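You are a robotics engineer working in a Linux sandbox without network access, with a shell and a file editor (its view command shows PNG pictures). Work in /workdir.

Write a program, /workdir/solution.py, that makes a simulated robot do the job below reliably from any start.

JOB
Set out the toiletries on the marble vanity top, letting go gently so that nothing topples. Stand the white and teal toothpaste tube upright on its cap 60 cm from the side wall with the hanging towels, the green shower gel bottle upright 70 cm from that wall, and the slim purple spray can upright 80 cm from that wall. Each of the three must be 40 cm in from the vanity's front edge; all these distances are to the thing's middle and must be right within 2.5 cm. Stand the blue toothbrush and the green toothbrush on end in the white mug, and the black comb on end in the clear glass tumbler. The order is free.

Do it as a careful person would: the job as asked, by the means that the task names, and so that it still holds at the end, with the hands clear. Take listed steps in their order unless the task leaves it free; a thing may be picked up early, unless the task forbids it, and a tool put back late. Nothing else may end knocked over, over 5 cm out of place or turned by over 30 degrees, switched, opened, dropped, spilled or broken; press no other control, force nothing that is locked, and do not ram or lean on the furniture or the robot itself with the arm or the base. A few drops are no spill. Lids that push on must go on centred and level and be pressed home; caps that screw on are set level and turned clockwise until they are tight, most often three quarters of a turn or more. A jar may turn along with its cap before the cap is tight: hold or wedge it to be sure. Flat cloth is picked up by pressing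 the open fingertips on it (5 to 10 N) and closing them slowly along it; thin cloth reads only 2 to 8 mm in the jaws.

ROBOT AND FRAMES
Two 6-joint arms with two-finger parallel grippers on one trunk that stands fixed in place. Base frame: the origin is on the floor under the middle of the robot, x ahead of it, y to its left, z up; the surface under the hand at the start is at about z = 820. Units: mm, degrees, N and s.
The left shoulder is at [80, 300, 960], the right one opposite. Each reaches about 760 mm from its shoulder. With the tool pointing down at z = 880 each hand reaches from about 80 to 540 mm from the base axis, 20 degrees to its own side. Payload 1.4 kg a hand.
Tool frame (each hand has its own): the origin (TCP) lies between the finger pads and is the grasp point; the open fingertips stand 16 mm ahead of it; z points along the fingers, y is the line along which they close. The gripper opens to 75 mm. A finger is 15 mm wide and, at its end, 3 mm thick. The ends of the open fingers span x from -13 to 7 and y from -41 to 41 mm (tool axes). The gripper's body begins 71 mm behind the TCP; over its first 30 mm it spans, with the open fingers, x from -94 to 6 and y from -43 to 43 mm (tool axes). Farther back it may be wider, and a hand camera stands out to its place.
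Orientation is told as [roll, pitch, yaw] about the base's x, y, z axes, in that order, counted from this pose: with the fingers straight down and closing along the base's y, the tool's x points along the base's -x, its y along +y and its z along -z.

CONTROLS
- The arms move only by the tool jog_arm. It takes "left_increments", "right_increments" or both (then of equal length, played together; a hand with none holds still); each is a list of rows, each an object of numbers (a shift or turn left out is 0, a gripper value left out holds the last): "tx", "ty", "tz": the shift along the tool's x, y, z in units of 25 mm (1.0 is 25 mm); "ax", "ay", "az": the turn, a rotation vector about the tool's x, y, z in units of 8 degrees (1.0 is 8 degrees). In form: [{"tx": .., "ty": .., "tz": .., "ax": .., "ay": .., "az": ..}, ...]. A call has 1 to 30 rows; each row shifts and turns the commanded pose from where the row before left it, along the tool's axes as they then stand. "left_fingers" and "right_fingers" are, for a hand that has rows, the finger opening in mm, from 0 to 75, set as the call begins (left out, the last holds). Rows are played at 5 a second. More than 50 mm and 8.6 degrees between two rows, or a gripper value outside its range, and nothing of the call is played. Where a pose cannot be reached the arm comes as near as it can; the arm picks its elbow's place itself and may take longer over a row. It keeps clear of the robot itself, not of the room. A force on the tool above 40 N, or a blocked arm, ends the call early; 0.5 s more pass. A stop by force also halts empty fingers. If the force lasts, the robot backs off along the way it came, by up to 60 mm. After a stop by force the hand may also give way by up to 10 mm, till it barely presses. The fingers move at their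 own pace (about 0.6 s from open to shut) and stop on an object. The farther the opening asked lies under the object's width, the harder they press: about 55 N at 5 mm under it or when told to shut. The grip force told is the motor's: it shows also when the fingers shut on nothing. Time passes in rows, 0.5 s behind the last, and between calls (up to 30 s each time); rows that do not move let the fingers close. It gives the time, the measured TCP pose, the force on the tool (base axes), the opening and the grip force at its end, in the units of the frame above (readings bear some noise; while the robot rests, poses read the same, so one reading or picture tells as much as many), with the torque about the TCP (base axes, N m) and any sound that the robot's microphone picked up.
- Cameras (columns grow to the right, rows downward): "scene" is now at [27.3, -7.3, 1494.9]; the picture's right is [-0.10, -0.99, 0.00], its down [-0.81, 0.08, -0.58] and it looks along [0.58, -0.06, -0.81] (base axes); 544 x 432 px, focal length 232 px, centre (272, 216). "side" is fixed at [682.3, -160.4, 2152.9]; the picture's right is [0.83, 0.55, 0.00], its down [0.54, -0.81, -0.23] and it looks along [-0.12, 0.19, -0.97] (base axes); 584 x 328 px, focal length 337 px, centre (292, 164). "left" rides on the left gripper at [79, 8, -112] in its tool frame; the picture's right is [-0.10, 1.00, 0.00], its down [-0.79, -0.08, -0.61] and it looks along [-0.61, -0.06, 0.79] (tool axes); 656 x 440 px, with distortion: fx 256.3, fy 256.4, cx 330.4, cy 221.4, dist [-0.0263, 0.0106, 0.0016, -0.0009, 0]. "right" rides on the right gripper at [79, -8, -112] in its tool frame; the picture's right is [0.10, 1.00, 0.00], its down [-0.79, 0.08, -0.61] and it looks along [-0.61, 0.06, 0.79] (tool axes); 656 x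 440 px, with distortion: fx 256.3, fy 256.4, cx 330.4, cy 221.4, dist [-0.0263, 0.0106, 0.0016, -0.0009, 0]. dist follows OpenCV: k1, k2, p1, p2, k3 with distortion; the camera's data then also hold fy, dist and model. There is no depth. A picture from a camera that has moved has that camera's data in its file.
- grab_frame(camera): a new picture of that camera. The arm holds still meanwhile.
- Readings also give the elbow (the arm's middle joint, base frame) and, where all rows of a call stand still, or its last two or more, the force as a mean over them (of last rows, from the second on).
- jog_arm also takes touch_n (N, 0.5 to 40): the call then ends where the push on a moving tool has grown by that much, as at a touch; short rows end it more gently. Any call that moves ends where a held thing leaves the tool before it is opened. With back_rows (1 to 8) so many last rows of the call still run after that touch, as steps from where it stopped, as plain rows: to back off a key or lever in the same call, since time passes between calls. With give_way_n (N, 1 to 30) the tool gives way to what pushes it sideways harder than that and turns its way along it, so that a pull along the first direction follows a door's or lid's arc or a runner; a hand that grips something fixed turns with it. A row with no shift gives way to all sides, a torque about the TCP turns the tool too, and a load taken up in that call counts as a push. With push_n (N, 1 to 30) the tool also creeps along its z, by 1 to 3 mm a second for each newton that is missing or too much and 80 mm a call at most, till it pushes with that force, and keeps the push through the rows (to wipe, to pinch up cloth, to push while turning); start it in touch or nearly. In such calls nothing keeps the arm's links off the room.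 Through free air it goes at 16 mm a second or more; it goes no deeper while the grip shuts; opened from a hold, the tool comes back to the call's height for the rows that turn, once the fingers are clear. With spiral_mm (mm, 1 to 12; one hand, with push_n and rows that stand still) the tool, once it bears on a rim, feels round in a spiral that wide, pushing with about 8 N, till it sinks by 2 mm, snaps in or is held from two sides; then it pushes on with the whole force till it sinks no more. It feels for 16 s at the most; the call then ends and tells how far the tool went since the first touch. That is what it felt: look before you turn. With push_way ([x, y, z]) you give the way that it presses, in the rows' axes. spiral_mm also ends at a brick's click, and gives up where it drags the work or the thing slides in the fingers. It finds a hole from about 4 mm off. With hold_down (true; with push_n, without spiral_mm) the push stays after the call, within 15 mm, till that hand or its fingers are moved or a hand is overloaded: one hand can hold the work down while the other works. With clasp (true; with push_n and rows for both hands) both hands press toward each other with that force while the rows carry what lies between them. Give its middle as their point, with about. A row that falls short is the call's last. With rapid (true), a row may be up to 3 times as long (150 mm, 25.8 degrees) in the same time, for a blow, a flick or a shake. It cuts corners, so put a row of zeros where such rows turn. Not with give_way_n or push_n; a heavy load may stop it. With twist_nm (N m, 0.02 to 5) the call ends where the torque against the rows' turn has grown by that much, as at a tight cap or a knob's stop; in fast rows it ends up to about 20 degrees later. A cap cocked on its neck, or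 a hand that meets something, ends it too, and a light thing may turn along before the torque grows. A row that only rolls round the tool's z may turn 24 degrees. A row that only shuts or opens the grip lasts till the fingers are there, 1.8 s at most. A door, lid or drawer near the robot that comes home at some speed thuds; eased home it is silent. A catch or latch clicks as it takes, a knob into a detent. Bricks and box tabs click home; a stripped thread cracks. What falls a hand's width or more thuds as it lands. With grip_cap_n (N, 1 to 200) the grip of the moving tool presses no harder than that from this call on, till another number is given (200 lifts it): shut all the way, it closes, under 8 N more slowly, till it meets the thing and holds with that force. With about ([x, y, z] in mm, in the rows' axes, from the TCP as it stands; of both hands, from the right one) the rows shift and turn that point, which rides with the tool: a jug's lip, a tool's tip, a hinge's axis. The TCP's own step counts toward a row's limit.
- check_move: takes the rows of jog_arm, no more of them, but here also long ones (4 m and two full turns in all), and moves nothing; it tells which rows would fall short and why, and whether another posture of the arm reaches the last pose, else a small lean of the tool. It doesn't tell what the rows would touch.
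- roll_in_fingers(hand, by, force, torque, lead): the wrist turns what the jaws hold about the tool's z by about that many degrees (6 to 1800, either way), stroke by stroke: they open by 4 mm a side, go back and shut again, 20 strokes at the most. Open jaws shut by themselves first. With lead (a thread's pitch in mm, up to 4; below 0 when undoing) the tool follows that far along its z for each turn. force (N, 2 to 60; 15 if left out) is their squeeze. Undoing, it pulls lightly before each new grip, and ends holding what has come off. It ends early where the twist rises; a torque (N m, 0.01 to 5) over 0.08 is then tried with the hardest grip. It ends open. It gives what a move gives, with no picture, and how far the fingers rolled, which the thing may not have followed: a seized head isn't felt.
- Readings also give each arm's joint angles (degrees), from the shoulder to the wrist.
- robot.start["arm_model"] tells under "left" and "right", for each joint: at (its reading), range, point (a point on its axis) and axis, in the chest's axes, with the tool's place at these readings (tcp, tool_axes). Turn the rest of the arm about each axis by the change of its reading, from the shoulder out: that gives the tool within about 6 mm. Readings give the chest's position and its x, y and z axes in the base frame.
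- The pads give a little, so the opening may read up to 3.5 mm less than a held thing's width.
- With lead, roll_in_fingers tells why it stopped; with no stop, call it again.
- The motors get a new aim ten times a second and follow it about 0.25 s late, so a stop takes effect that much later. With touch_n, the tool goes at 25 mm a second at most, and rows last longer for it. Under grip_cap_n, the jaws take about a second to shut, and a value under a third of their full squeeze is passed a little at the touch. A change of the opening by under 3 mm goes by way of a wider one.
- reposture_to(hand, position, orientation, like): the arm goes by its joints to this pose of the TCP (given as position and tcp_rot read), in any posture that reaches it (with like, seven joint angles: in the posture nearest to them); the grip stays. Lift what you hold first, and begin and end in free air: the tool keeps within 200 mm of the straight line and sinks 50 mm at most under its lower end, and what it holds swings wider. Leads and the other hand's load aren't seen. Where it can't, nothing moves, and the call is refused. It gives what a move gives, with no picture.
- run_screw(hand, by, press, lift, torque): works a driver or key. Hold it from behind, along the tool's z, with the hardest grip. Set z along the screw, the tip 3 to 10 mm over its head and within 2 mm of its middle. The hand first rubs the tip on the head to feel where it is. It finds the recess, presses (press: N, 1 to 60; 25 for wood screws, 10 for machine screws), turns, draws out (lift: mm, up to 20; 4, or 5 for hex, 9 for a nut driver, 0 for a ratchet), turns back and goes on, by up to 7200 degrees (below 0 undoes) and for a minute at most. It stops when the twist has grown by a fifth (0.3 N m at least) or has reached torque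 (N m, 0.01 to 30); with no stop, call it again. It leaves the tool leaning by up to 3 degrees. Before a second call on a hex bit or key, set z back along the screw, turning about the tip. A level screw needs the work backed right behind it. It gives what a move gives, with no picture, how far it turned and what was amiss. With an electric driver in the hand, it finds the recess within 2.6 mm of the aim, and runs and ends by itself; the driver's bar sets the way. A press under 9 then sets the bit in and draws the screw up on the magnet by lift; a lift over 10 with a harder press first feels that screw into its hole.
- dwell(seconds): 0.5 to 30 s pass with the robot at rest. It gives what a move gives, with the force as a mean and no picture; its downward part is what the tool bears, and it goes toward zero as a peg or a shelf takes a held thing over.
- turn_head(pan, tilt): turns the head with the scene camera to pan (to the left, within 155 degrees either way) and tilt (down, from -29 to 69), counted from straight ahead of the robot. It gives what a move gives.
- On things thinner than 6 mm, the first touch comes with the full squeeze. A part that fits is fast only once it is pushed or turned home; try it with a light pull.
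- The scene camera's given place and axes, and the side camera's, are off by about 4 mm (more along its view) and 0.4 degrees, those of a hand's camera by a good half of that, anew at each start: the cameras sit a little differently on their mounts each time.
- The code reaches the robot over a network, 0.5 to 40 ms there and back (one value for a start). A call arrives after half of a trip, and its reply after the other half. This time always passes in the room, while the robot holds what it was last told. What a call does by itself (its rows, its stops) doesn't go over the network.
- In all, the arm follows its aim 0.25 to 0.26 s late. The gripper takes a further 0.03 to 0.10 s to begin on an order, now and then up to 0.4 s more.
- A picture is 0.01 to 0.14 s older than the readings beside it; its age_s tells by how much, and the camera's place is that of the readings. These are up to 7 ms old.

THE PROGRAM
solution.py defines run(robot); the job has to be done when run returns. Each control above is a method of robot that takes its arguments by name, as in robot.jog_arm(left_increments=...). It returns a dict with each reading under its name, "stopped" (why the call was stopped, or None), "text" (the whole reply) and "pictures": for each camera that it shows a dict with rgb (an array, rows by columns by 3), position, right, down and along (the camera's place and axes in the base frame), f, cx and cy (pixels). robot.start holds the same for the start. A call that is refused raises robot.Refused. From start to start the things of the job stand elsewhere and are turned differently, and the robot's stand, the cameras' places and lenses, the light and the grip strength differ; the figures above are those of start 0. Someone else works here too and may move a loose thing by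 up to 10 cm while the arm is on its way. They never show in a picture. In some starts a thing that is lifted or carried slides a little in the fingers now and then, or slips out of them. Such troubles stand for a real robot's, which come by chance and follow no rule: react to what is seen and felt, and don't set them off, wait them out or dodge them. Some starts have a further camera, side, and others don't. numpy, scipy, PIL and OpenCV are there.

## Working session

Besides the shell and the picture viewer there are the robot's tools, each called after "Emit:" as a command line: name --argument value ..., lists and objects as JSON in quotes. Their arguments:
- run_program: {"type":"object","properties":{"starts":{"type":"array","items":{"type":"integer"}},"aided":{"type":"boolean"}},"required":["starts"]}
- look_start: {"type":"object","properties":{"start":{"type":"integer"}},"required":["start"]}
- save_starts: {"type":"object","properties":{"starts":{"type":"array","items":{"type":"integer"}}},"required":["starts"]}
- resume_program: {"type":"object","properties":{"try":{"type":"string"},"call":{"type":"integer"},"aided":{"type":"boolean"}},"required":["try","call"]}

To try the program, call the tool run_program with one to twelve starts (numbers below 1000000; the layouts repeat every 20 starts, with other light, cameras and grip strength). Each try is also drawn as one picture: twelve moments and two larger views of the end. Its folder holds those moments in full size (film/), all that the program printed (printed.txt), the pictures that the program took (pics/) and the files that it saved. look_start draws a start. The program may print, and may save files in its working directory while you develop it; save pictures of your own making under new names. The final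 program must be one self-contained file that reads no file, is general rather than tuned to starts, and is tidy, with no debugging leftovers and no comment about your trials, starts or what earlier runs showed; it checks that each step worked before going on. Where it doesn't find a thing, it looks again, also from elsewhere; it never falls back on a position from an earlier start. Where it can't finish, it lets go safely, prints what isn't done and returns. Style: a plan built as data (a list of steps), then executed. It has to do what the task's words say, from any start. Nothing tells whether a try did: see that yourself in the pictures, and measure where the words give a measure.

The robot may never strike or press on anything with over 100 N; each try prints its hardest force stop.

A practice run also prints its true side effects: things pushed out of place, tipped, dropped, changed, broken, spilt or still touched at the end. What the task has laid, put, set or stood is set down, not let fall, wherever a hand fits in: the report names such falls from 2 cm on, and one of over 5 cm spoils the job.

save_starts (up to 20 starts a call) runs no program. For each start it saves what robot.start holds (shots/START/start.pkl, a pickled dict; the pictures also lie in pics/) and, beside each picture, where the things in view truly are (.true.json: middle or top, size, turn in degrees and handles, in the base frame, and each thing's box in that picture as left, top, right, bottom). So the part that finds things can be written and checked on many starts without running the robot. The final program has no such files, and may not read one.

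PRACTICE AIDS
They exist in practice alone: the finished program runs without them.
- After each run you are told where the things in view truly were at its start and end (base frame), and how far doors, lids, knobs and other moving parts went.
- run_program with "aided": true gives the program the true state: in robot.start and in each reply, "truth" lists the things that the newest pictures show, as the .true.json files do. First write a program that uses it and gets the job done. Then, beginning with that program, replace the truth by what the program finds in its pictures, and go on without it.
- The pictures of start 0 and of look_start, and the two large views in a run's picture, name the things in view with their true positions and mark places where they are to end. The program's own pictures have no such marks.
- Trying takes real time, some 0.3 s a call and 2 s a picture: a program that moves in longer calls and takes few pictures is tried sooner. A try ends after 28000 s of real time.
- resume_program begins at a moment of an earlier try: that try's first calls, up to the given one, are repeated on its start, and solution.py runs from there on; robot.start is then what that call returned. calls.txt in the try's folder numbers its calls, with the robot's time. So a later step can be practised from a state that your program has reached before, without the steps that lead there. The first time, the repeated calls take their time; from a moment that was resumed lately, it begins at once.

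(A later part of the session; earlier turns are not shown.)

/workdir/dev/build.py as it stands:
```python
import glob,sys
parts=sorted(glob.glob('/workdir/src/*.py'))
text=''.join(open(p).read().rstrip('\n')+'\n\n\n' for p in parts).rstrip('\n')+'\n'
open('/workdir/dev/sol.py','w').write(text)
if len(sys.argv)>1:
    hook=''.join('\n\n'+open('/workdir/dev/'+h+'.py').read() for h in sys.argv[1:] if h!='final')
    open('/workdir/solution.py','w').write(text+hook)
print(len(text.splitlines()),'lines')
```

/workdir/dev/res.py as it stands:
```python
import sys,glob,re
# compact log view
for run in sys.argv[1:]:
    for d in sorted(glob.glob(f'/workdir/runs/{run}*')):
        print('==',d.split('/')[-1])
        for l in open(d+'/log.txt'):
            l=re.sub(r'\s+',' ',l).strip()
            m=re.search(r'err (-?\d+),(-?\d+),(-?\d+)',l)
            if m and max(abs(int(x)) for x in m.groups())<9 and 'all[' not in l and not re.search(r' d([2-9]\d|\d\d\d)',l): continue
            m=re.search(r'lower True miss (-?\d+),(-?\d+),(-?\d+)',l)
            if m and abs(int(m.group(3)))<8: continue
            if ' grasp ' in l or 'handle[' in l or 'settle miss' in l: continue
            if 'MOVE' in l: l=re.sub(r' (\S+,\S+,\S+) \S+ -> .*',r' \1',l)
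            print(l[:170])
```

Emit:
run_program --starts '[223,301,305,309,310,317]' --aided true

```text
start 223: the program ran to its end; ended at 642 s after 521 calls; force stops 0; side effects: none; picture: runs/027_start223/film.png
truly, at the start (base frame, mm): shower gel bottle middle [689.0, 267.0, 908.0], turned 0.0 degrees; vanity top top [830.0, 530.0, 820.0], turned -90.0 degrees; hair spray can middle [545.0, 73.0, 897.0], turned 14.0 degrees; toothpaste tube middle [585.0, 198.0, 902.0], turned -159.0 degrees; toothbrush middle [470.0, 55.0, 828.0], turned -90.0 degrees; mug middle [523.0, -188.0, 867.0], turned -137.0 degrees; toothbrush middle [400.0, 55.0, 828.0], turned -90.0 degrees; comb middle [373.0, -144.0, 822.0], turned -81.0 degrees; tumbler middle [526.0, -333.0, 866.0], turned 64.0 degrees; middle vanity drawer middle [467.0, 310.0, 733.0], slid to 0.0 (shut 0.0, open 300.0); right vanity drawer middle [466.0, -228.0, 732.0], slid to 0.0 (shut 0.0, open 300.0); lid middle [545.0, 73.0, 964.0], turned 14.0 degrees; shower gel bottle flip lid middle [689.0, 267.0, 1000.0], turned to -0.0 degrees (shut 0.0, open 150.0); nail brush middle [650.0, 485.0, 837.0], turned -90.0 degrees; door lever middle [75.0, -569.0, 972.0], turned to -0.0 degrees (shut 0.0, open 35.0)
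truly, at the end (base frame, mm): shower gel bottle middle [754.0, 298.0, 908.0], turned 2.0 degrees; vanity top top [830.0, 530.0, 820.0], turned -90.0 degrees; hair spray can middle [756.0, 195.0, 897.0], turned 50.0 degrees; toothpaste tube middle [754.0, 397.0, 902.0], turned -171.0 degrees; toothbrush middle [556.0, -166.0, 908.0], turned 1.0 degrees; mug middle [523.0, -188.0, 867.0], turned -137.0 degrees; toothbrush middle [556.0, -180.0, 908.0], turned 0.0 degrees; comb middle [550.0, -334.0, 906.0], turned 177.0 degrees; tumbler middle [526.0, -333.0, 866.0], turned 64.0 degrees; door lever middle [75.0, -569.0, 972.0], turned to -0.0 degrees (shut 0.0, open 35.0); middle vanity drawer middle [467.0, 310.0, 733.0], slid to 0.0 (shut 0.0, open 300.0); right vanity drawer middle [466.0, -228.0, 732.0], slid to 0.0 (shut 0.0, open 300.0)
truly, parts that move: middle vanity drawer slides from 0 (shut) to 300 (open) mm: 0 at the start, 0 to 0 on the way, 0 at the end; right vanity drawer slides from 0 (shut) to 300 (open) mm: 0 at the start, 0 to 0 on the way, 0 at the end; shower gel bottle flip lid turns from 0 (shut) to 150 (open) degrees: -0 at the start, -0 to -0 on the way, -0 at the end; door lever turns from 0 (shut) to 35 (open) degrees: -0 at the start, -0 to -0 on the way, -0 at the end; light switch turns from -5 (shut) to 5 (open) degrees: 5 at the start, 5 to 5 on the way, 5 at the end; fan switch turns from -5 (shut) to 5 (open) degrees: -5 at the start, -5 to -5 on the way, -5 at the end; left vanity drawer slides from 0 (shut) to 220 (open) mm: 0 at the start, 0 to 0 on the way, 0 at the end; tap lever turns from 0 (shut) to 24 (open) degrees: -0 at the start, -0 to -0 on the way, -0 at the end
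Trouble with the comb: the comb is no longer as it was seen.
Trouble with the comb: the comb is no longer as it was seen.
All six things are in their places.

start 301: the program ran to its end; ended at 624 s after 521 calls; force stops 0; side effects: none; picture: runs/027_start301/film.png
truly, at the start (base frame, mm): shower gel bottle middle [672.0, 329.0, 908.0], turned 0.0 degrees; vanity top top [830.0, 530.0, 820.0], turned -90.0 degrees; hair spray can middle [588.0, 65.0, 897.0], turned -43.0 degrees; toothpaste tube middle [582.0, 161.0, 902.0], turned 112.0 degrees; toothbrush middle [470.0, -10.0, 828.0], turned -90.0 degrees; mug middle [564.0, -120.0, 867.0], turned 95.0 degrees; toothbrush middle [400.0, -10.0, 828.0], turned -90.0 degrees; comb middle [388.0, -223.0, 822.0], turned -70.0 degrees; tumbler middle [536.0, -354.0, 866.0], turned -102.0 degrees; middle vanity drawer middle [467.0, 310.0, 733.0], slid to 0.0 (shut 0.0, open 300.0); right vanity drawer middle [466.0, -228.0, 732.0], slid to 0.0 (shut 0.0, open 300.0); nail brush middle [650.0, 420.0, 837.0], turned -90.0 degrees; shower gel bottle flip lid middle [672.0, 329.0, 1000.0], turned to -0.0 degrees (shut 0.0, open 150.0); lid middle [588.0, 65.0, 964.0], turned -43.0 degrees; door lever middle [75.0, -569.0, 972.0], turned to -0.0 degrees (shut 0.0, open 35.0)
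truly, at the end (base frame, mm): shower gel bottle middle [751.0, 304.0, 908.0], turned 11.0 degrees; vanity top top [830.0, 530.0, 820.0], turned -90.0 degrees; hair spray can middle [755.0, 203.0, 897.0], turned -14.0 degrees; toothpaste tube middle [755.0, 401.0, 902.0], turned -172.0 degrees; toothbrush middle [552.0, -157.0, 908.0], turned -98.0 degrees; mug middle [564.0, -120.0, 867.0], turned 94.0 degrees; toothbrush middle [565.0, -164.0, 904.0], turned -98.0 degrees; comb middle [560.0, -359.0, 906.0], turned 168.0 degrees; tumbler middle [536.0, -354.0, 866.0], turned -102.0 degrees; door lever middle [75.0, -569.0, 972.0], turned to -0.0 degrees (shut 0.0, open 35.0); light switch middle [339.0, -540.0, 1392.0], turned to 5.0 degrees (shut -5.0, open 5.0); fan switch middle [377.0, -540.0, 1392.0], turned to -5.0 degrees (shut -5.0, open 5.0); middle vanity drawer middle [467.0, 310.0, 733.0], slid to 0.0 (shut 0.0, open 300.0); right vanity drawer middle [466.0, -228.0, 732.0], slid to 0.0 (shut 0.0, open 300.0)
truly, parts that move: middle vanity drawer slides from 0 (shut) to 300 (open) mm: 0 at the start, 0 to 0 on the way, 0 at the end; right vanity drawer slides from 0 (shut) to 300 (open) mm: 0 at the start, 0 to 0 on the way, 0 at the end; shower gel bottle flip lid turns from 0 (shut) to 150 (open) degrees: -0 at the start, -0 to -0 on the way, -0 at the end; door lever turns from 0 (shut) to 35 (open) degrees: -0 at the start, -0 to -0 on the way, -0 at the end; light switch turns from -5 (shut) to 5 (open) degrees: 5 at the start, 5 to 5 on the way, 5 at the end; fan switch turns from -5 (shut) to 5 (open) degrees: -5 at the start, -5 to -5 on the way, -5 at the end; left vanity drawer slides from 0 (shut) to 220 (open) mm: 0 at the start, 0 to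 0 on the way, 0 at the end; spray trigger turns from 0 (shut) to 24 (open) degrees: -0 at the start, -0 to -0 on the way, -0 at the end
Trouble with the comb: the fingers stand at 58 mm and do not hold the comb.
All six things are in their places.

start 305: the program ran to its end; ended at 559 s after 452 calls; force stops 0; side effects: none; picture: runs/027_start305/film.png
truly, at the start (base frame, mm): shower gel bottle middle [717.0, 463.0, 908.0], turned 0.0 degrees; vanity top top [830.0, 530.0, 820.0], turned -90.0 degrees; hair spray can middle [578.0, 320.0, 897.0], turned -122.0 degrees; toothpaste tube middle [540.0, 468.0, 902.0], turned 34.0 degrees; toothbrush middle [470.0, 203.0, 828.0], turned -90.0 degrees; mug middle [491.0, 46.0, 867.0], turned 11.0 degrees; toothbrush middle [400.0, 203.0, 828.0], turned -90.0 degrees; comb middle [391.0, -75.0, 822.0], turned 95.0 degrees; tumbler middle [523.0, -145.0, 866.0], turned 160.0 degrees; right vanity drawer middle [466.0, -228.0, 732.0], slid to 0.0 (shut 0.0, open 300.0); left vanity drawer middle [468.0, 760.0, 733.0], slid to 0.0 (shut 0.0, open 220.0); middle vanity drawer middle [467.0, 310.0, 733.0], slid to 0.0 (shut 0.0, open 300.0); nail brush middle [650.0, 633.0, 837.0], turned -90.0 degrees; door lever middle [75.0, -569.0, 972.0], turned to -0.0 degrees (shut 0.0, open 35.0); lid middle [578.0, 320.0, 964.0], turned -122.0 degrees
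truly, at the end (base frame, mm): shower gel bottle middle [758.0, 300.0, 908.0], turned -1.0 degrees; vanity top top [830.0, 530.0, 820.0], turned -90.0 degrees; hair spray can middle [758.0, 201.0, 897.0], turned -130.0 degrees; toothpaste tube middle [758.0, 400.0, 902.0], turned 31.0 degrees; toothbrush middle [493.0, 46.0, 908.0], turned -7.0 degrees; mug middle [490.0, 47.0, 867.0], turned 13.0 degrees; toothbrush middle [444.0, 40.0, 904.0], turned 165.0 degrees; comb middle [547.0, -139.0, 906.0], turned -166.0 degrees; tumbler middle [523.0, -145.0, 866.0], turned 160.0 degrees; door lever middle [75.0, -569.0, 972.0], turned to -0.0 degrees (shut 0.0, open 35.0); fan switch middle [377.0, -540.0, 1392.0], turned to -5.0 degrees (shut -5.0, open 5.0); middle vanity drawer middle [467.0, 310.0, 733.0], slid to 0.0 (shut 0.0, open 300.0); right vanity drawer middle [466.0, -228.0, 732.0], slid to 0.0 (shut 0.0, open 300.0)
truly, parts that move: right vanity drawer slides from 0 (shut) to 300 (open) mm: 0 at the start, 0 to 0 on the way, 0 at the end; left vanity drawer slides from 0 (shut) to 220 (open) mm: 0 at the start, 0 to 0 on the way, 0 at the end; middle vanity drawer slides from 0 (shut) to 300 (open) mm: 0 at the start, 0 to 0 on the way, 0 at the end; door lever turns from 0 (shut) to 35 (open) degrees: -0 at the start, -0 to -0 on the way, -0 at the end; fan switch turns from -5 (shut) to 5 (open) degrees: -5 at the start, -5 to -5 on the way, -5 at the end; light switch turns from -5 (shut) to 5 (open) degrees: 5 at the start, 5 to 5 on the way, 5 at the end; shower gel bottle flip lid turns from 0 (shut) to 150 (open) degrees: -0 at the start, -0 to -0 on the way, -0 at the end; tap lever turns from 0 (shut) to 24 (open) degrees: -0 at the start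, -0 to -0 on the way, -0 at the end
All six things are in their places.

start 309: the program ran to its end; ended at 737 s after 573 calls; force stops 0; side effects: none; picture: runs/027_start309/film.png
truly, at the start (base frame, mm): shower gel bottle middle [657.0, 484.0, 908.0], turned 0.0 degrees; vanity top top [780.0, 480.0, 820.0], turned -90.0 degrees; hair spray can middle [479.0, 237.0, 897.0], turned 160.0 degrees; toothpaste tube middle [421.0, 345.0, 902.0], turned -69.0 degrees; toothbrush middle [420.0, 164.0, 828.0], turned -90.0 degrees; mug middle [522.0, 125.0, 867.0], turned 70.0 degrees; toothbrush middle [350.0, 164.0, 828.0], turned -90.0 degrees; comb middle [338.0, -152.0, 822.0], turned -66.0 degrees; tumbler middle [463.0, -108.0, 866.0], turned -27.0 degrees; right vanity drawer middle [416.0, -278.0, 732.0], slid to 0.0 (shut 0.0, open 300.0); middle vanity drawer middle [417.0, 260.0, 733.0], slid to 0.0 (shut 0.0, open 300.0); lid middle [479.0, 237.0, 964.0], turned 160.0 degrees; shower gel bottle flip lid middle [657.0, 484.0, 1000.0], turned to -0.0 degrees (shut 0.0, open 150.0); nail brush middle [600.0, 594.0, 837.0], turned -90.0 degrees
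truly, at the end (base frame, mm): shower gel bottle middle [707.0, 249.0, 908.0], turned -1.0 degrees; vanity top top [780.0, 480.0, 820.0], turned -90.0 degrees; hair spray can middle [707.0, 150.0, 897.0], turned 143.0 degrees; toothpaste tube middle [702.0, 349.0, 902.0], turned -86.0 degrees; toothbrush middle [528.0, 83.0, 921.0], turned -27.0 degrees; mug middle [522.0, 125.0, 867.0], turned 70.0 degrees; toothbrush middle [531.0, 95.0, 908.0], turned -46.0 degrees; comb middle [487.0, -103.0, 906.0], turned -169.0 degrees; tumbler middle [463.0, -108.0, 866.0], turned -27.0 degrees; right vanity drawer middle [416.0, -278.0, 732.0], slid to 0.0 (shut 0.0, open 300.0); middle vanity drawer middle [417.0, 260.0, 733.0], slid to 0.0 (shut 0.0, open 300.0)
truly, parts that move: right vanity drawer slides from 0 (shut) to 300 (open) mm: 0 at the start, 0 to 0 on the way, 0 at the end; middle vanity drawer slides from 0 (shut) to 300 (open) mm: 0 at the start, 0 to 0 on the way, 0 at the end; shower gel bottle flip lid turns from 0 (shut) to 150 (open) degrees: -0 at the start, -0 to -0 on the way, -0 at the end; light switch turns from -5 (shut) to 5 (open) degrees: 5 at the start, 5 to 5 on the way, 5 at the end; fan switch turns from -5 (shut) to 5 (open) degrees: -5 at the start, -5 to -5 on the way, -5 at the end; left vanity drawer slides from 0 (shut) to 220 (open) mm: 0 at the start, 0 to 0 on the way, 0 at the end; tap lever turns from 0 (shut) to 24 (open) degrees: -0 at the start, -0 to -0 on the way, -0 at the end; tap temperature collar turns from -45 (shut) to 45 (open) degrees: -0 at the start, -0 to -0 on the way, -0 at the end
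Trouble with the spray can: the left arm halted: stopped in row 9 (left hand): the held thing left the tool; the commanded pose is now the measured one.
Trouble with the green toothbrush: the green toothbrush does not show where it should be.
All six things are in their places.

start 310: the program ran to its end; ended at 910 s after 757 calls; force stops 0; side effects: none; picture: runs/027_start310/film.png
truly, at the start (base frame, mm): shower gel bottle middle [555.0, 465.0, 908.0], turned 0.0 degrees; vanity top top [780.0, 480.0, 820.0], turned -90.0 degrees; hair spray can middle [480.0, 228.0, 897.0], turned -150.0 degrees; toothpaste tube middle [501.0, 337.0, 902.0], turned -101.0 degrees; toothbrush middle [420.0, 150.0, 828.0], turned -90.0 degrees; mug middle [485.0, -6.0, 867.0], turned -11.0 degrees; toothbrush middle [350.0, 150.0, 828.0], turned -90.0 degrees; comb middle [324.0, -115.0, 822.0], turned 80.0 degrees; tumbler middle [467.0, -117.0, 866.0], turned -164.0 degrees; right vanity drawer middle [416.0, -278.0, 732.0], slid to 0.0 (shut 0.0, open 300.0); left vanity drawer middle [418.0, 710.0, 733.0], slid to 0.0 (shut 0.0, open 220.0); shower gel bottle flip lid middle [555.0, 465.0, 1000.0], turned to -0.0 degrees (shut 0.0, open 150.0); nail brush middle [600.0, 580.0, 837.0], turned -90.0 degrees; middle vanity drawer middle [417.0, 260.0, 733.0], slid to 0.0 (shut 0.0, open 300.0); lid middle [480.0, 228.0, 964.0], turned -150.0 degrees
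truly, at the end (base frame, mm): shower gel bottle middle [704.0, 252.0, 908.0], turned -2.0 degrees; vanity top top [780.0, 480.0, 820.0], turned -90.0 degrees; hair spray can middle [702.0, 153.0, 897.0], turned -154.0 degrees; toothpaste tube middle [704.0, 352.0, 902.0], turned -88.0 degrees; toothbrush middle [482.0, -22.0, 911.0], turned -2.0 degrees; mug middle [482.0, -12.0, 867.0], turned -18.0 degrees; toothbrush middle [443.0, 10.0, 903.0], turned 141.0 degrees; comb middle [490.0, -105.0, 906.0], turned -153.0 degrees; tumbler middle [469.0, -116.0, 866.0], turned -166.0 degrees; door lever middle [25.0, -619.0, 972.0], turned to -0.0 degrees (shut 0.0, open 35.0); right vanity drawer middle [416.0, -278.0, 732.0], slid to 0.0 (shut 0.0, open 300.0); middle vanity drawer middle [417.0, 260.0, 733.0], slid to 0.0 (shut 0.0, open 300.0)
truly, parts that move: right vanity drawer slides from 0 (shut) to 300 (open) mm: 0 at the start, 0 to 0 on the way, 0 at the end; left vanity drawer slides from 0 (shut) to 220 (open) mm: 0 at the start, 0 to 0 on the way, 0 at the end; shower gel bottle flip lid turns from 0 (shut) to 150 (open) degrees: -0 at the start, -0 to -0 on the way, -0 at the end; middle vanity drawer slides from 0 (shut) to 300 (open) mm: 0 at the start, 0 to 0 on the way, 0 at the end; door lever turns from 0 (shut) to 35 (open) degrees: -0 at the start, -0 to -0 on the way, -0 at the end; fan switch turns from -5 (shut) to 5 (open) degrees: -5 at the start, -5 to -5 on the way, -5 at the end; light switch turns from -5 (shut) to 5 (open) degrees: 5 at the start, 5 to 5 on the way, 5 at the end; tap lever turns from 0 (shut) to 24 (open) degrees: -0 at the start, -0 to -0 on the way, -0 at the end
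Trouble with the comb: the right arm halted: stopped in row 10 (right hand): the held thing left the tool; the commanded pose is now the measured one.
Trouble with the blue toothbrush: the blue toothbrush meets something before it is down.
Trouble with the blue toothbrush: the blue toothbrush is no longer as it was seen.
All six things are in their places.

start 317: the program ran to its end; ended at 704 s after 547 calls; force stops 0; side effects: none; picture: runs/027_start317/film.png
truly, at the start (base frame, mm): shower gel bottle middle [641.0, 393.0, 908.0], turned 0.0 degrees; vanity top top [780.0, 480.0, 820.0], turned -90.0 degrees; hair spray can middle [509.0, 187.0, 897.0], turned -104.0 degrees; toothpaste tube middle [488.0, 323.0, 902.0], turned 134.0 degrees; toothbrush middle [425.0, 87.0, 828.0], turned 105.0 degrees; mug middle [524.0, -104.0, 868.0], turned 66.0 degrees; toothbrush middle [350.0, 60.0, 828.0], turned -90.0 degrees; comb middle [357.0, -183.0, 822.0], turned -109.0 degrees; tumbler middle [521.0, -337.0, 866.0], turned 141.0 degrees; right vanity drawer middle [416.0, -278.0, 732.0], slid to 0.0 (shut 0.0, open 300.0); middle vanity drawer middle [417.0, 260.0, 733.0], slid to 0.0 (shut 0.0, open 300.0); lid middle [509.0, 187.0, 964.0], turned -104.0 degrees; nail brush middle [600.0, 490.0, 837.0], turned -90.0 degrees; shower gel bottle flip lid middle [641.0, 393.0, 1000.0], turned to -0.0 degrees (shut 0.0, open 150.0)
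truly, at the end (base frame, mm): shower gel bottle middle [706.0, 252.0, 908.0], turned -28.0 degrees; vanity top top [780.0, 480.0, 820.0], turned -90.0 degrees; hair spray can middle [698.0, 150.0, 897.0], turned -102.0 degrees; toothpaste tube middle [709.0, 347.0, 902.0], turned -175.0 degrees; toothbrush middle [513.0, -149.0, 915.0], turned -118.0 degrees; mug middle [524.0, -104.0, 867.0], turned 66.0 degrees; toothbrush middle [506.0, -139.0, 908.0], turned -100.0 degrees; comb middle [499.0, -348.0, 906.0], turned 26.0 degrees; tumbler middle [521.0, -337.0, 866.0], turned 141.0 degrees; right vanity drawer middle [416.0, -278.0, 732.0], slid to 0.0 (shut 0.0, open 300.0); middle vanity drawer middle [417.0, 260.0, 733.0], slid to 0.0 (shut 0.0, open 300.0)
truly, parts that move: right vanity drawer slides from 0 (shut) to 300 (open) mm: 0 at the start, 0 to 0 on the way, 0 at the end; middle vanity drawer slides from 0 (shut) to 300 (open) mm: 0 at the start, 0 to 0 on the way, 0 at the end; shower gel bottle flip lid turns from 0 (shut) to 150 (open) degrees: -0 at the start, -0 to -0 on the way, -0 at the end; fan switch turns from -5 (shut) to 5 (open) degrees: -5 at the start, -5 to -5 on the way, -5 at the end; light switch turns from -5 (shut) to 5 (open) degrees: 5 at the start, 5 to 5 on the way, 5 at the end; left vanity drawer slides from 0 (shut) to 220 (open) mm: 0 at the start, 0 to 0 on the way, 0 at the end; tap lever turns from 0 (shut) to 24 (open) degrees: -0 at the start, -0 to -0 on the way, -0 at the end; tap temperature collar turns from -45 (shut) to 45 (open) degrees: -0 at the start, -0 to -0 on the way, -0 at the end
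Trouble with the blue toothbrush: the right arm halted: stopped in row 9 (right hand): the held thing left the tool; the commanded pose is now the measured one.
All six things are in their places.
```

```bash
cd /workdir/dev; python res.py 027
```

```text
== 027_start223
59 #47 room -1,-5,-4
59 #47 all[0] sho -2,-4,0 y-3 | spr -1,-2,0 | too 1,-3,0 y3 | mug -2,-4,0 y137 | tum -6,1,0 | nai 5,0,0 y6 | com -1,-2,0 a0 | gre 0,-4,-3 h-1,-4,1 | blu 1,-4,-3 h1,-4,1
59 #47 MOVE toothpaste tube left 15/27 589,195,931
149 #99 MOVE shower gel left 24/38 690,262,932
212 #152 MOVE spray can left 23/33 547,69,932
278 #209 MOVE comb right 20/33 367,-119,836
294 #217 near[14] comb v2 err -12,60,0 a7 q37 s0.8 d35
294 #217 PRINT Trouble with the comb: the comb is no longer as it was seen.
312 #232 room -1,-5,-4
312 #232 all[15]
312 #232 MOVE comb right 19/32 382,-160,836
327 #239 near[16] comb v2 err -5,1,0 a1 q72 s0.8 d51
327 #239 PRINT Trouble with the comb: the comb is no longer as it was seen.
346 #254 room -1,-5,-4
346 #254 all[17]
346 #254 MOVE comb right 19/32 389,-213,836
430 #328 MOVE green toothbrush left 21/15 400,33,836
452 #343 last[27] green v1 err -9,68,-3 h-8,-8,1 q107 s0.5 lat2
460 #353 lower True miss 0,0,-9 0,0,0 lag 1,-1,19 F 2,-1,8
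526 #415 MOVE blue toothbrush left 21/24 468,32,836
545 #430 last[35] blue v1 err -6,72,-3 h-5,-4,1 q117 s0.5 lat0
553 #439 lower True miss 2,-2,-8 -1,-1,0 lag 1,-3,10 F 1,-2,5
571 #454 near[37] mug v3 err -9,-4,0 y2 q48 s2.0 d1
642 #521 room -1,-5,-4
642 #521 all[46] gre 205,530,-83 h248,561,-50 | blu 411,905,-83 h393,901,-50
642 #521 PRINT All six things are in their places.
642 #521 END real 1167 s {'turn_head': '37,51,0,0', 'dwell': '92,133,0,0', 'grab_frame': '92,143,0,92', 'jog_arm': '300,635,968,0'}
== 027_start301
58 #47 room -2,4,-10
58 #47 all[0] sho 0,1,0 y-12 | spr 0,0,0 | too -1,0,0 y4 | mug 1,-1,0 y-95 | tum -3,0,0 | nai 5,5,0 y3 | com -2,-1,0 a1 | gre -1,0,-3 h-2,0,1 | blu 0,0,-3 h0,0,1
58 #47 MOVE shower gel left 23/38 675,330,932
149 #101 MOVE toothpaste tube left 21/34 583,158,931
213 #154 MOVE spray can left 12/23 584,68,933
280 #212 MOVE comb right 19/32 376,-199,836
314 #234 PRINT Trouble with the comb: the fingers stand at 58 mm and do not hold the comb.
334 #251 room -2,4,-10
334 #251 all[16]
334 #251 MOVE comb right 19/32 377,-197,836
386 #289 near[22] tumbl v2 err -4,11,0 q23 s0.9 d11
420 #326 MOVE green toothbrush left 18/15 399,-26,836
437 #337 near[24] green v3 err -4,-11,-3 h-5,-11,1 q83 s1.2 d13
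443 #342 last[25] green v1 err -5,-10,-3 h-5,-10,1 q102 s0.8 lat-1
443 #342 last[26] green v1 err -3,62,-3 h-4,-14,1 q111 s0.5 lat-1
513 #414 MOVE blue toothbrush left 14/9 470,-23,835
531 #428 last[34] blue v1 err -4,64,-3 h-4,-12,1 q116 s0.5 lat-0
624 #521 cup[44] blue v5 err -14,32,4 h-3,17,2 q26 s1.7
624 #521 room -2,4,-10
624 #521 all[45] gre 185,435,-83 h187,453,-50 | blu 362,907,-83 h320,878,-50
624 #521 cup[47] blue v5 err -14,32,4 h-3,17,2 q26 s1.7
624 #521 PRINT All six things are in their places.
624 #521 END real 1161 s {'turn_head': '33,48,0,0', 'dwell': '87,128,0,0', 'grab_frame': '87,138,0,87', 'jog_arm': '314,643,972,0'}
== 027_start305
60 #47 room 0,-1,-5
60 #47 all[0] sho 2,-2,0 y1 | spr 1,-2,0 | too 1,-2,0 y2 | mug 2,0,0 y-11 | tum 1,1,0 | nai 7,8,0 y10 | com -1,0,0 a1 | gre 1,-1,-3 h1,-1,1 | blu 1,-1,-3 h1,-1,1
60 #47 MOVE spray can left 24/38 581,318,921
150 #102 MOVE toothpaste tube left 18/26 537,463,933
216 #155 MOVE shower gel left 18/30 722,462,931
279 #209 MOVE comb right 14/25 393,-103,836
364 #286 MOVE green toothbrush left 19/12 401,187,836
384 #298 last[23] green v1 err -2,71,-3 h-2,-5,1 q103 s0.5 lat1
452 #363 MOVE blue toothbrush left 16/9 471,185,836
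468 #374 last[31] blue v1 err -3,72,-3 h-2,-4,1 q122 s0.5 lat0
492 #394 near[33] mug v2 err -4,-9,0 y-1 q73 s1.0 d3
492 #394 cup[34] green v2 err -3,-11,1 h-8,-11,-1 q39 s0.4
544 #438 cup[37] green v2 err -2,-9,4 h-7,-7,0 q44 s0.5
544 #438 cup[38] blue v2 err 0,-9,-2 h-3,-10,-1 q72 s0.8
559 #452 cup[40] green v5 err 1,5,9 h-9,5,3 q32 s1.0
559 #452 room 0,-1,-5
559 #452 all[42] gre 252,227,-83 h281,260,-50 | blu 473,697,-83 h453,689,-50
559 #452 cup[43] green v5 err 0,5,9 h-9,6,3 q37 s1.1
559 #452 PRINT All six things are in their places.
559 #452 END real 1015 s {'turn_head': '29,39,0,0', 'dwell': '70,105,0,0', 'grab_frame': '70,108,0,70', 'jog_arm': '283,589,878,0'}
== 027_start309
58 #47 room -1,1,-9
58 #47 all[0] sho 5,4,0 y-4 | spr 1,-1,0 | too 1,1,0 y1 | mug 2,-1,0 y-70 | tum -5,-2,0 | nai 4,6,0 y3 | com -1,-4,0 a1 | gre -1,-4,-3 h-1,-4,1 | blu -1,-2,-3 h0,-2,1
58 #47 MOVE toothpaste tube left 15/27 424,347,930
145 #100 MOVE spray can left 24/37 483,236,931
182 #128 !! jog_arm {'stopped': 'stopped in row 9 (left hand): the held thing left the tool; the commanded pose is now the measured one'}
182 #128 PRINT Trouble with the spray can: the left arm halted: stopped in row 9 (left hand): the held thing left the tool; the commanded pose is now the measured one.
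200 #144 doubtful ['spray can']
240 #174 doubtful ['spray can']
240 #174 room -1,1,-9
240 #174 all[9] spr 2,1,0
240 #174 room -1,1,-9
240 #174 all[10]
240 #174 MOVE spray can left 24/37 527,236,921
316 #227 MOVE shower gel left 23/37 663,488,932
379 #281 MOVE comb right 19/32 326,-130,836
430 #320 near[24] tumbl v2 err -9,-3,0 q37 s1.0 d6
462 #355 MOVE green toothbrush left 21/15 349,146,836
477 #363 near[26] green v2 NONE None
477 #363 PRINT Trouble with the green toothbrush: the green toothbrush does not show where it should be.
495 #378 doubtful ['green toothbrush']
537 #408 doubtful ['green toothbrush']
537 #408 room -1,1,-9
537 #408 all[29] gre 0,0,-3 h-1,0,1
537 #408 cup[30] green v15 err 94,-20,85 h85,-70,54 q16 s3.2
537 #408 room -1,1,-9
537 #408 all[31]
537 #408 MOVE green toothbrush left 20/15 355,243,836
573 #419 last[34] green v1 err -1,73,-3 h-1,-3,1 q120 s0.5 lat-1
644 #482 MOVE blue toothbrush left 8/13 418,147,836
658 #493 last[42] blue v1 err -2,70,-3 h-2,-6,1 q118 s0.5 lat-0
737 #573 room -1,1,-9
737 #573 all[53] gre 393,399,-83 h369,378,-50 | blu 390,607,-83 h365,589,-50
737 #573 PRINT All six things are in their places.
737 #573 END real 1336 s {'turn_head': '38,53,0,0', 'dwell': '106,152,0,0', 'grab_frame': '106,167,0,106', 'jog_arm': '323,713,1154,0'}
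== 027_start310
58 #47 room -1,2,-5
58 #47 all[0] sho 1,1,0 y-7 | spr 0,0,0 | too 1,1,0 y2 | mug 2,-2,0 y11 | tum -1,-2,0 | nai 0,8,0 y0 | com 2,-1,0 a1 | gre 0,1,-3 h0,1,1 | blu 0,-1,-3 h0,-1,1
58 #47 MOVE toothpaste tube left 15/27 505,338,931
144 #98 MOVE spray can left 24/38 483,228,931
206 #151 MOVE shower gel left 23/37 558,466,932
271 #206 MOVE comb right 16/27 330,-91,836
306 #233 !! jog_arm {'stopped': 'stopped in row 10 (right hand): the held thing left the tool; the commanded pose is now the measured one'}
306 #233 PRINT Trouble with the comb: the right arm halted: stopped in row 10 (right hand): the held thing left the tool; the commanded pose is now the measured one.
321 #248 doubtful ['comb']
363 #278 doubtful ['comb']
363 #278 room -1,2,-5
363 #278 all[16] com 2,-2,0 a0
363 #278 cup[17] comb v15 err 43,59,93 a72 q-4 s6.3
363 #278 room -1,2,-5
363 #278 all[18]
363 #278 MOVE comb right 17/29 414,-187,836
444 #342 lower True miss 2,2,-8 0,-1,0 lag 3,1,15 F -2,-2,6
455 #352 MOVE green toothbrush left 18/15 351,131,836
475 #364 last[28] green v1 err -3,73,-3 h-2,-3,1 q107 s0.5 lat1
540 #430 cup[33] green v3 err 3,-51,19 h-18,-33,9 q24 s0.9
540 #430 MOVE blue toothbrush left 13/15 420,135,836
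556 #441 last[36] blue v1 err -2,71,-3 h-2,-5,1 q121 s0.5 lat-0
608 #492 lower True miss 1,-1,23 0,-2,0 lag 8,-3,28 F -3,2,4
650 #533 lower True miss 2,0,56 0,-2,-1 lag 8,-2,29 F 0,1,6
697 #578 lower True miss 3,-4,55 -1,-3,1 lag 9,-5,30 F -1,1,3
706 #588 PRINT Trouble with the blue toothbrush: the blue toothbrush meets something before it is down.
714 #592 ** moved mug [483.0, -9.0, 867.0] [482.0, -12.0, 867.0]
757 #635 cup[55] green v5 err 8,11,4 h5,19,1 q27 s1.5
757 #635 room -1,2,-5
757 #635 all[56] gre 316,85,-3 h281,60,1
757 #635 cup[57] green v5 err 8,11,4 h5,19,1 q27 s1.5
757 #635 MOVE blue toothbrush left 19/12 422,140,836
777 #643 near[58] blue v2 err -3,-1,-3 h-3,-1,1 q95 s0.9 d93
777 #643 PRINT Trouble with the blue toothbrush: the blue toothbrush is no longer as it was seen.
793 #657 cup[60] green v5 err 2,-12,5 h-2,-7,1 q28 s1.6
793 #657 room -1,2,-5
793 #657 all[61] gre 217,113,-3 h181,69,1
793 #657 cup[62] green v5 err 2,-12,5 h-2,-7,1 q28 s1.6
793 #657 MOVE blue toothbrush left 10/9 519,133,836
817 #670 last[65] blue v1 err -3,72,-3 h-2,-4,1 q121 s0.5 lat0
910 #757 room -1,2,-5
910 #757 all[76] gre 255,283,-86 h233,276,-52 | blu 362,610,-78 h344,663,-49
910 #757 PRINT All six things are in their places.
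910 #757 END real 1660 s {'turn_head': '49,70,0,0', 'dwell': '123,183,0,0', 'grab_frame': '123,192,0,123', 'jog_arm': '462,946,1399,0'}
== 027_start317
59 #47 room 3,0,-9
59 #47 all[0] sho 5,-2,0 y-4 | spr 4,-2,0 | too 2,-2,0 y0 | mug 3,-1,-1 y-66 | tum 1,-1,0 | nai 7,3,0 y12 | com 2,-2,0 a0 | gre 2,-2,-3 h2,-2,1 | blu 2,-1,-3 h3,0,1
59 #47 MOVE spray can left 24/38 516,184,932
150 #104 MOVE shower gel left 17/29 649,390,931
218 #160 MOVE toothpaste tube left 21/35 492,319,931
281 #214 MOVE comb right 14/22 369,-155,835
361 #286 MOVE green toothbrush left 21/15 352,41,836
382 #301 last[23] green v1 err -2,70,-3 h-3,-6,1 q116 s0.5 lat-1
464 #373 cup[28] green v3 err -2,-9,-1 h-4,-7,-1 q58 s1.1
464 #373 MOVE blue toothbrush right 14/5 421,99,835
486 #386 last[31] blue v1 err 14,-66,-3 h-6,7,1 q113 s0.5 lat1
505 #404 !! jog_arm {'stopped': 'stopped in row 9 (right hand): the held thing left the tool; the commanded pose is now the measured one'}
505 #404 PRINT Trouble with the blue toothbrush: the right arm halted: stopped in row 9 (right hand): the held thing left the tool; the commanded pose is now the measured
523 #420 cup[33] green v5 err 9,-10,-1 h11,-11,-1 q53 s2.2
523 #420 doubtful ['blue toothbrush']
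566 #450 doubtful ['blue toothbrush']
566 #450 room 3,0,-9
566 #450 all[36] blu 1,-3,-3 h2,-3,1
566 #450 cup[37] blue v15 err -5,51,-13 h-1,24,-8 q23 s3.7
566 #450 room 3,0,-9
566 #450 all[38] gre 286,153,-3 h267,226,1
566 #450 MOVE blue toothbrush right 16/15 421,74,836
613 #466 last[42] blue v1 err 6,-71,-3 h-3,5,1 q119 s0.5 lat-0
641 #490 cup[45] green v2 err 12,-11,-1 h16,-13,-1 q52 s1.1
653 #497 near[47] mug v2 NONE None
688 #533 cup[48] green v2 err -7,-1,-9 h-7,3,-7 q49 s0.5
688 #533 cup[49] blue v2 err 8,-10,-4 h5,-8,-4 q43 s0.4
704 #547 cup[51] green v5 err 10,-8,2 h7,-12,-1 q42 s1.2
704 #547 room 3,0,-9
704 #547 all[53] gre 232,395,-83 h190,377,-50 | blu NONE
704 #547 cup[54] green v5 err 10,-6,-1 h9,-9,-2 q34 s1.9
704 #547 PRINT All six things are in their places.
704 #547 END real 1309 s {'turn_head': '33,50,0,0', 'dwell': '92,139,0,0', 'grab_frame': '92,146,0,92', 'jog_arm': '330,736,1080,0'}
```

```bash
cd /workdir/runs; grep -E "^#1(1[5-9]|2[0-9]|3[0-2]) |PATH" 027_start309/jogs.txt | sed -n 1,40p | cut -c1-220; echo; grep -c blocked 027*/log.txt; echo; sed -n '/MOVE blue/,$p' 027_start310/log.txt | head -40 | cut -c1-200
```

```text
PATH 237,346,1070 ['304,298,1030 22/50']
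PATH 302,299,1032 ['331,309,955 22/50']
PATH 331,310,959 ['344,316,983 22/32']
PATH 422,348,967 ['633,346,1021 4/31', '703,352,971 4/31']
PATH 621,345,970 ['577,341,1026 4/50']
PATH 576,341,1028 ['353,236,1031 0/50']
PATH 356,234,1032 ['383,236,956 0/50']
PATH 383,235,960 ['383,238,955 0/14']
#115 l rows 6 read 419,238,946 rot 2,-76,-3 q 16,-13,0,160,-43,105,3 F -4,-1,2 gap 74.5 lag -3,0,-4 aimq -16,-13,160,-44,14,-3
#116 l rows 1 read 424,237,953 rot 2,-78,-3 q 16,-13,0,159,-43,105,3 F -3,-1,1 gap 74.5 lag -3,-1,-2 aimq -16,-13,159,-43,14,-3
#119 l rows 7 read 479,239,939 rot 2,-78,-3 q 12,3,0,149,-50,101,2 F -3,-1,0 gap 74.5 lag -3,-1,-2 aimq -12,3,149,-50,11,-2
#120 l rows 7 read 480,238,940 rot 1,-78,-2 q 12,3,0,149,-49,101,2 F -3,0,0 gap 46.9 lag -2,-1,-1 aimq -12,3,149,-50,11,-2
#121 l rows 1 read 480,239,941 rot 1,-78,-3 q 12,3,0,149,-49,101,2 F 2,-2,1 gap 46.9 lag -2,0,-8 aimq -12,2,149,-50,11,-2
#122 l rows 1 read 480,239,942 rot 2,-77,-3 q 12,2,0,149,-48,101,2 F 3,-1,-3 gap 46.9 lag -3,0,-14 aimq -12,1,149,-50,11,-2
#123 l rows 1 read 479,239,950 rot 1,-78,-2 q 12,1,0,149,-48,101,2 F 3,-1,-1 gap 46.9 lag -4,0,-14 aimq -12,0,149,-50,11,-2
#124 l rows 1 read 478,239,956 rot 0,-79,-2 q 12,0,0,149,-47,101,2 F 3,-2,-6 gap 46.9 lag -4,0,-16 aimq -12,-1,149,-50,11,-2
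#125 l rows 1 read 478,239,964 rot -1,-80,0 q 12,-2,0,149,-47,101,2 F 3,0,-3 gap 46.9 lag -4,0,-15 aimq -12,-2,149,-50,11,-2
#126 l rows 1 read 478,238,972 rot -2,-81,0 q 12,-2,0,149,-48,101,2 F 0,0,-2 gap 46.9 lag -3,-1,-15 aimq -12,-3,149,-50,11,-2
#127 l rows 1 read 478,239,981 rot -4,-82,3 q 12,-4,0,149,-47,101,2 F 3,-1,-3 gap 46.9 lag -3,0,-14 aimq -12,-4,149,-50,11,-2
PATH 479,239,974 ['659,273,1023 -2/13', '703,150,973 -29/13']
#128 l rows 18 read 618,266,1038 rot -1,-82,-2 q 4,16,0,110,-29,91,0 F 4,1,1 gap 0.0 #129 l rows 2 read 618,266,1039 rot 0,-82,-3 q 4,16,0,110,-29,91,0 F 3,1,1 gap 75.0 lag 0,0,1 aimq -4,16,110,-29,1,0
#130 l rows 11 read 521,269,1056 rot 0,-83,-2 q 4,-6,0,131,-28,92,0 F 5,0,0 gap 75.0 lag 2,0,4 aimq -4,-6,131,-27,1,0
PATH 523,268,1047 ['235,345,1070 12/58']
#131 l rows 11 read 235,344,1069 rot 0,-33,11 q -16,-36,0,111,72,87,-4 F 1,-2,-2 gap 75.0 lag 0,-1,-4 aimq 16,-35,110,73,-3,4
PATH 235,345,1071 ['398,253,1021 -7/50']
PATH 393,254,1021 ['428,249,946 -7/50']
PATH 429,249,952 ['426,247,945 -7/14']
PATH 523,234,957 ['661,272,1013 -2/13', '704,149,963 -29/13']
PATH 620,192,935 ['592,210,1020 -29/50']
PATH 590,210,1026 ['534,496,1032 -3/50']
PATH 532,494,1037 ['563,494,957 -3/50']
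PATH 561,494,968 ['557,493,945 -3/8']
PATH 652,484,969 ['618,359,1019 5/7', '633,256,1022 -4/8', '703,251,972 -4/8']
PATH 605,257,939 ['574,260,1031 -4/50']
PATH 571,260,1038 ['235,345,1070 12/58']
PATH 236,-343,1071 ['326,-130,886 -85/90']
PATH 329,-129,875 ['410,-266,1046 25/50']
PATH 406,-264,1046 ['409,-135,1111 25/20', '472,-105,1061 25/20']
PATH 393,-142,980 ['357,-158,1044 25/50']
PATH 358,-157,1044 ['235,-345,1070 -12/58']

027_start223/log.txt:0
027_start301/log.txt:0
027_start305/log.txt:0
027_start309/log.txt:0
027_start310/log.txt:0
027_start317/log.txt:0

 540 #430 MOVE blue toothbrush left 13/15 420,135,836 -89/82 -> 473,18,936 -36/0 mug
 550 #437    near[34] blue  v2 err -1,0,-3 h-1,0,1 q100 s1.1 d0
 556 #441    last[35] blue  v1 err -2,-1,-3 h-1,-1,1 q104 s0.9 lat-1
 556 #441    last[36] blue  v1 err -2,71,-3 h-2,-5,1 q121 s0.5 lat-0
 561 #447    lower True miss 0,1,-3 0,0,0 lag 4,2,16 F 2,0,8
 564 #449    grasp 9.7 z833
 576 #460    grip[37] blue  v2 err -2,-2,1 h-2,0,4 was -2,-2,1 h-3,0,4
 576 #460    near[38] mug v2 err -1,-4,0 y0 q67 s1.0 d0
 576 #460    cup[39] green v2 err 1,-6,2 h-5,-4,0 q36 s0.4
 589 #469    grip[40] blue  v3 err 4,-3,-1 h2,0,1 was 0,0,-1 h-3,3,-1
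 589 #469    near[41] mug v3 err 4,-2,0 y0 q35 s1.4 d4
 608 #492    lower True miss 1,-1,23 0,-2,0 lag 8,-3,28 F -3,2,4
 626 #511    grip[42] blue  v2 err -3,-1,-3 h-5,2,0 was 1,-4,-2 h0,-3,0
 626 #511    near[43] mug v2 err -2,-4,0 y3 q68 s1.0 d2
 626 #511    cup[44] green v2 err -1,-5,2 h-6,-3,-1 q37 s0.4
 638 #518    grip[45] blue  v2 err 2,0,-1 h-2,1,0 was 2,-1,-6 h-2,1,-5
 638 #518    near[46] mug v2 err -2,2,0 y3 q41 s0.5 d6
 650 #533    lower True miss 2,0,56 0,-2,-1 lag 8,-2,29 F 0,1,6
 666 #549    grip[47] blue  v2 err -1,-2,0 h-3,-1,3 was -1,-2,0 h-3,-1,4
 666 #549    near[48] mug v2 err -3,-5,0 y4 q74 s1.0 d1
 666 #549    cup[49] green v2 err -1,-5,2 h-8,-7,0 q44 s0.4
 680 #559    grip[50] blue  v3 err 4,-3,2 h1,-1,3 was 3,0,0 h0,3,1
 680 #559    near[51] mug v3 err 4,0,0 y4 q32 s1.4 d7
 697 #578    lower True miss 3,-4,55 -1,-3,1 lag 9,-5,30 F -1,1,3
 706 #588 PRINT Trouble with the blue toothbrush: the blue toothbrush meets something before it is down.
 714 #592    ** moved mug [483.0, -9.0, 867.0] [482.0, -12.0, 867.0]
 716 #595    grip[52] blue  v2 err -1,-3,-7 h-1,-3,-4 was -1,-4,-6 h0,-4,-3
 729 #611    lower True miss 1,0,-5 0,0,0 lag 6,1,24 F 0,0,10
 739 #620    near[53] blue  v2 err 0,0,-3 h0,0,1 q101 s1.1 d6
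 757 #635    cup[54] comb v5 err 5,1,0 a1 q77 s3.7
 757 #635    cup[55] green v5 err 8,11,4 h5,19,1 q27 s1.5
 757 #635 room -1,2,-5
 757 #635    all[56] gre 316,85,-3 h281,60,1
 757 #635    cup[57] green v5 err 8,11,4 h5,19,1 q27 s1.5
 757 #635 MOVE blue toothbrush left 19/12 422,140,836 -88/82 -> 452,-14,937 -81/0 mug
 777 #643    near[58] blue  v2 err -3,-1,-3 h-3,-1,1 q95 s0.9 d93
 777 #643 PRINT Trouble with the blue toothbrush: the blue toothbrush is no longer as it was seen.
 793 #657    cup[59] comb v5 err 6,1,0 a1 q78 s3.8
 793 #657    cup[60] green v5 err 2,-12,5 h-2,-7,1 q28 s1.6
 793 #657 room -1,2,-5
```

View /workdir/runs/027_start310/film.png

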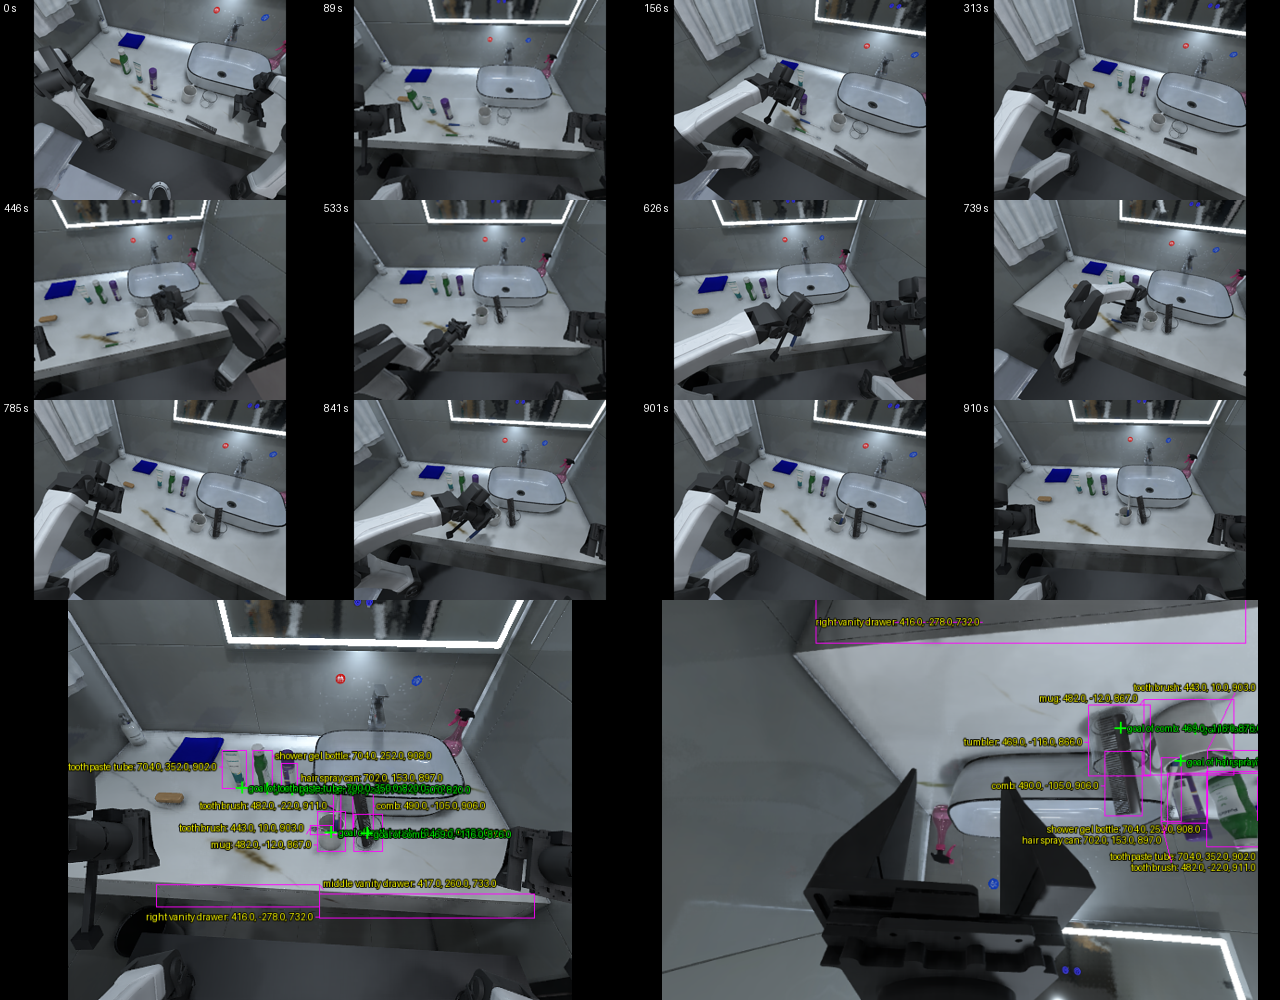

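```bash
cd /workdir/dev; python build.py final; cp ../solution.py ../solution_v2.py.bak; rm -rf ../src_bak_027; cp -r ../src ../src_bak_027; grep -n "truth\|open(\|pickle" ../solution.py; cat > chk.py <<'E'
"""reads a pasted true end state; usage: python chk.py < text"""
E
ls ../runs/027_start310
```

```text
1898 lines
calls.txt
film
film.png
jogs.txt
log.pkl
log.txt
pics
printed.txt
solution.py
```

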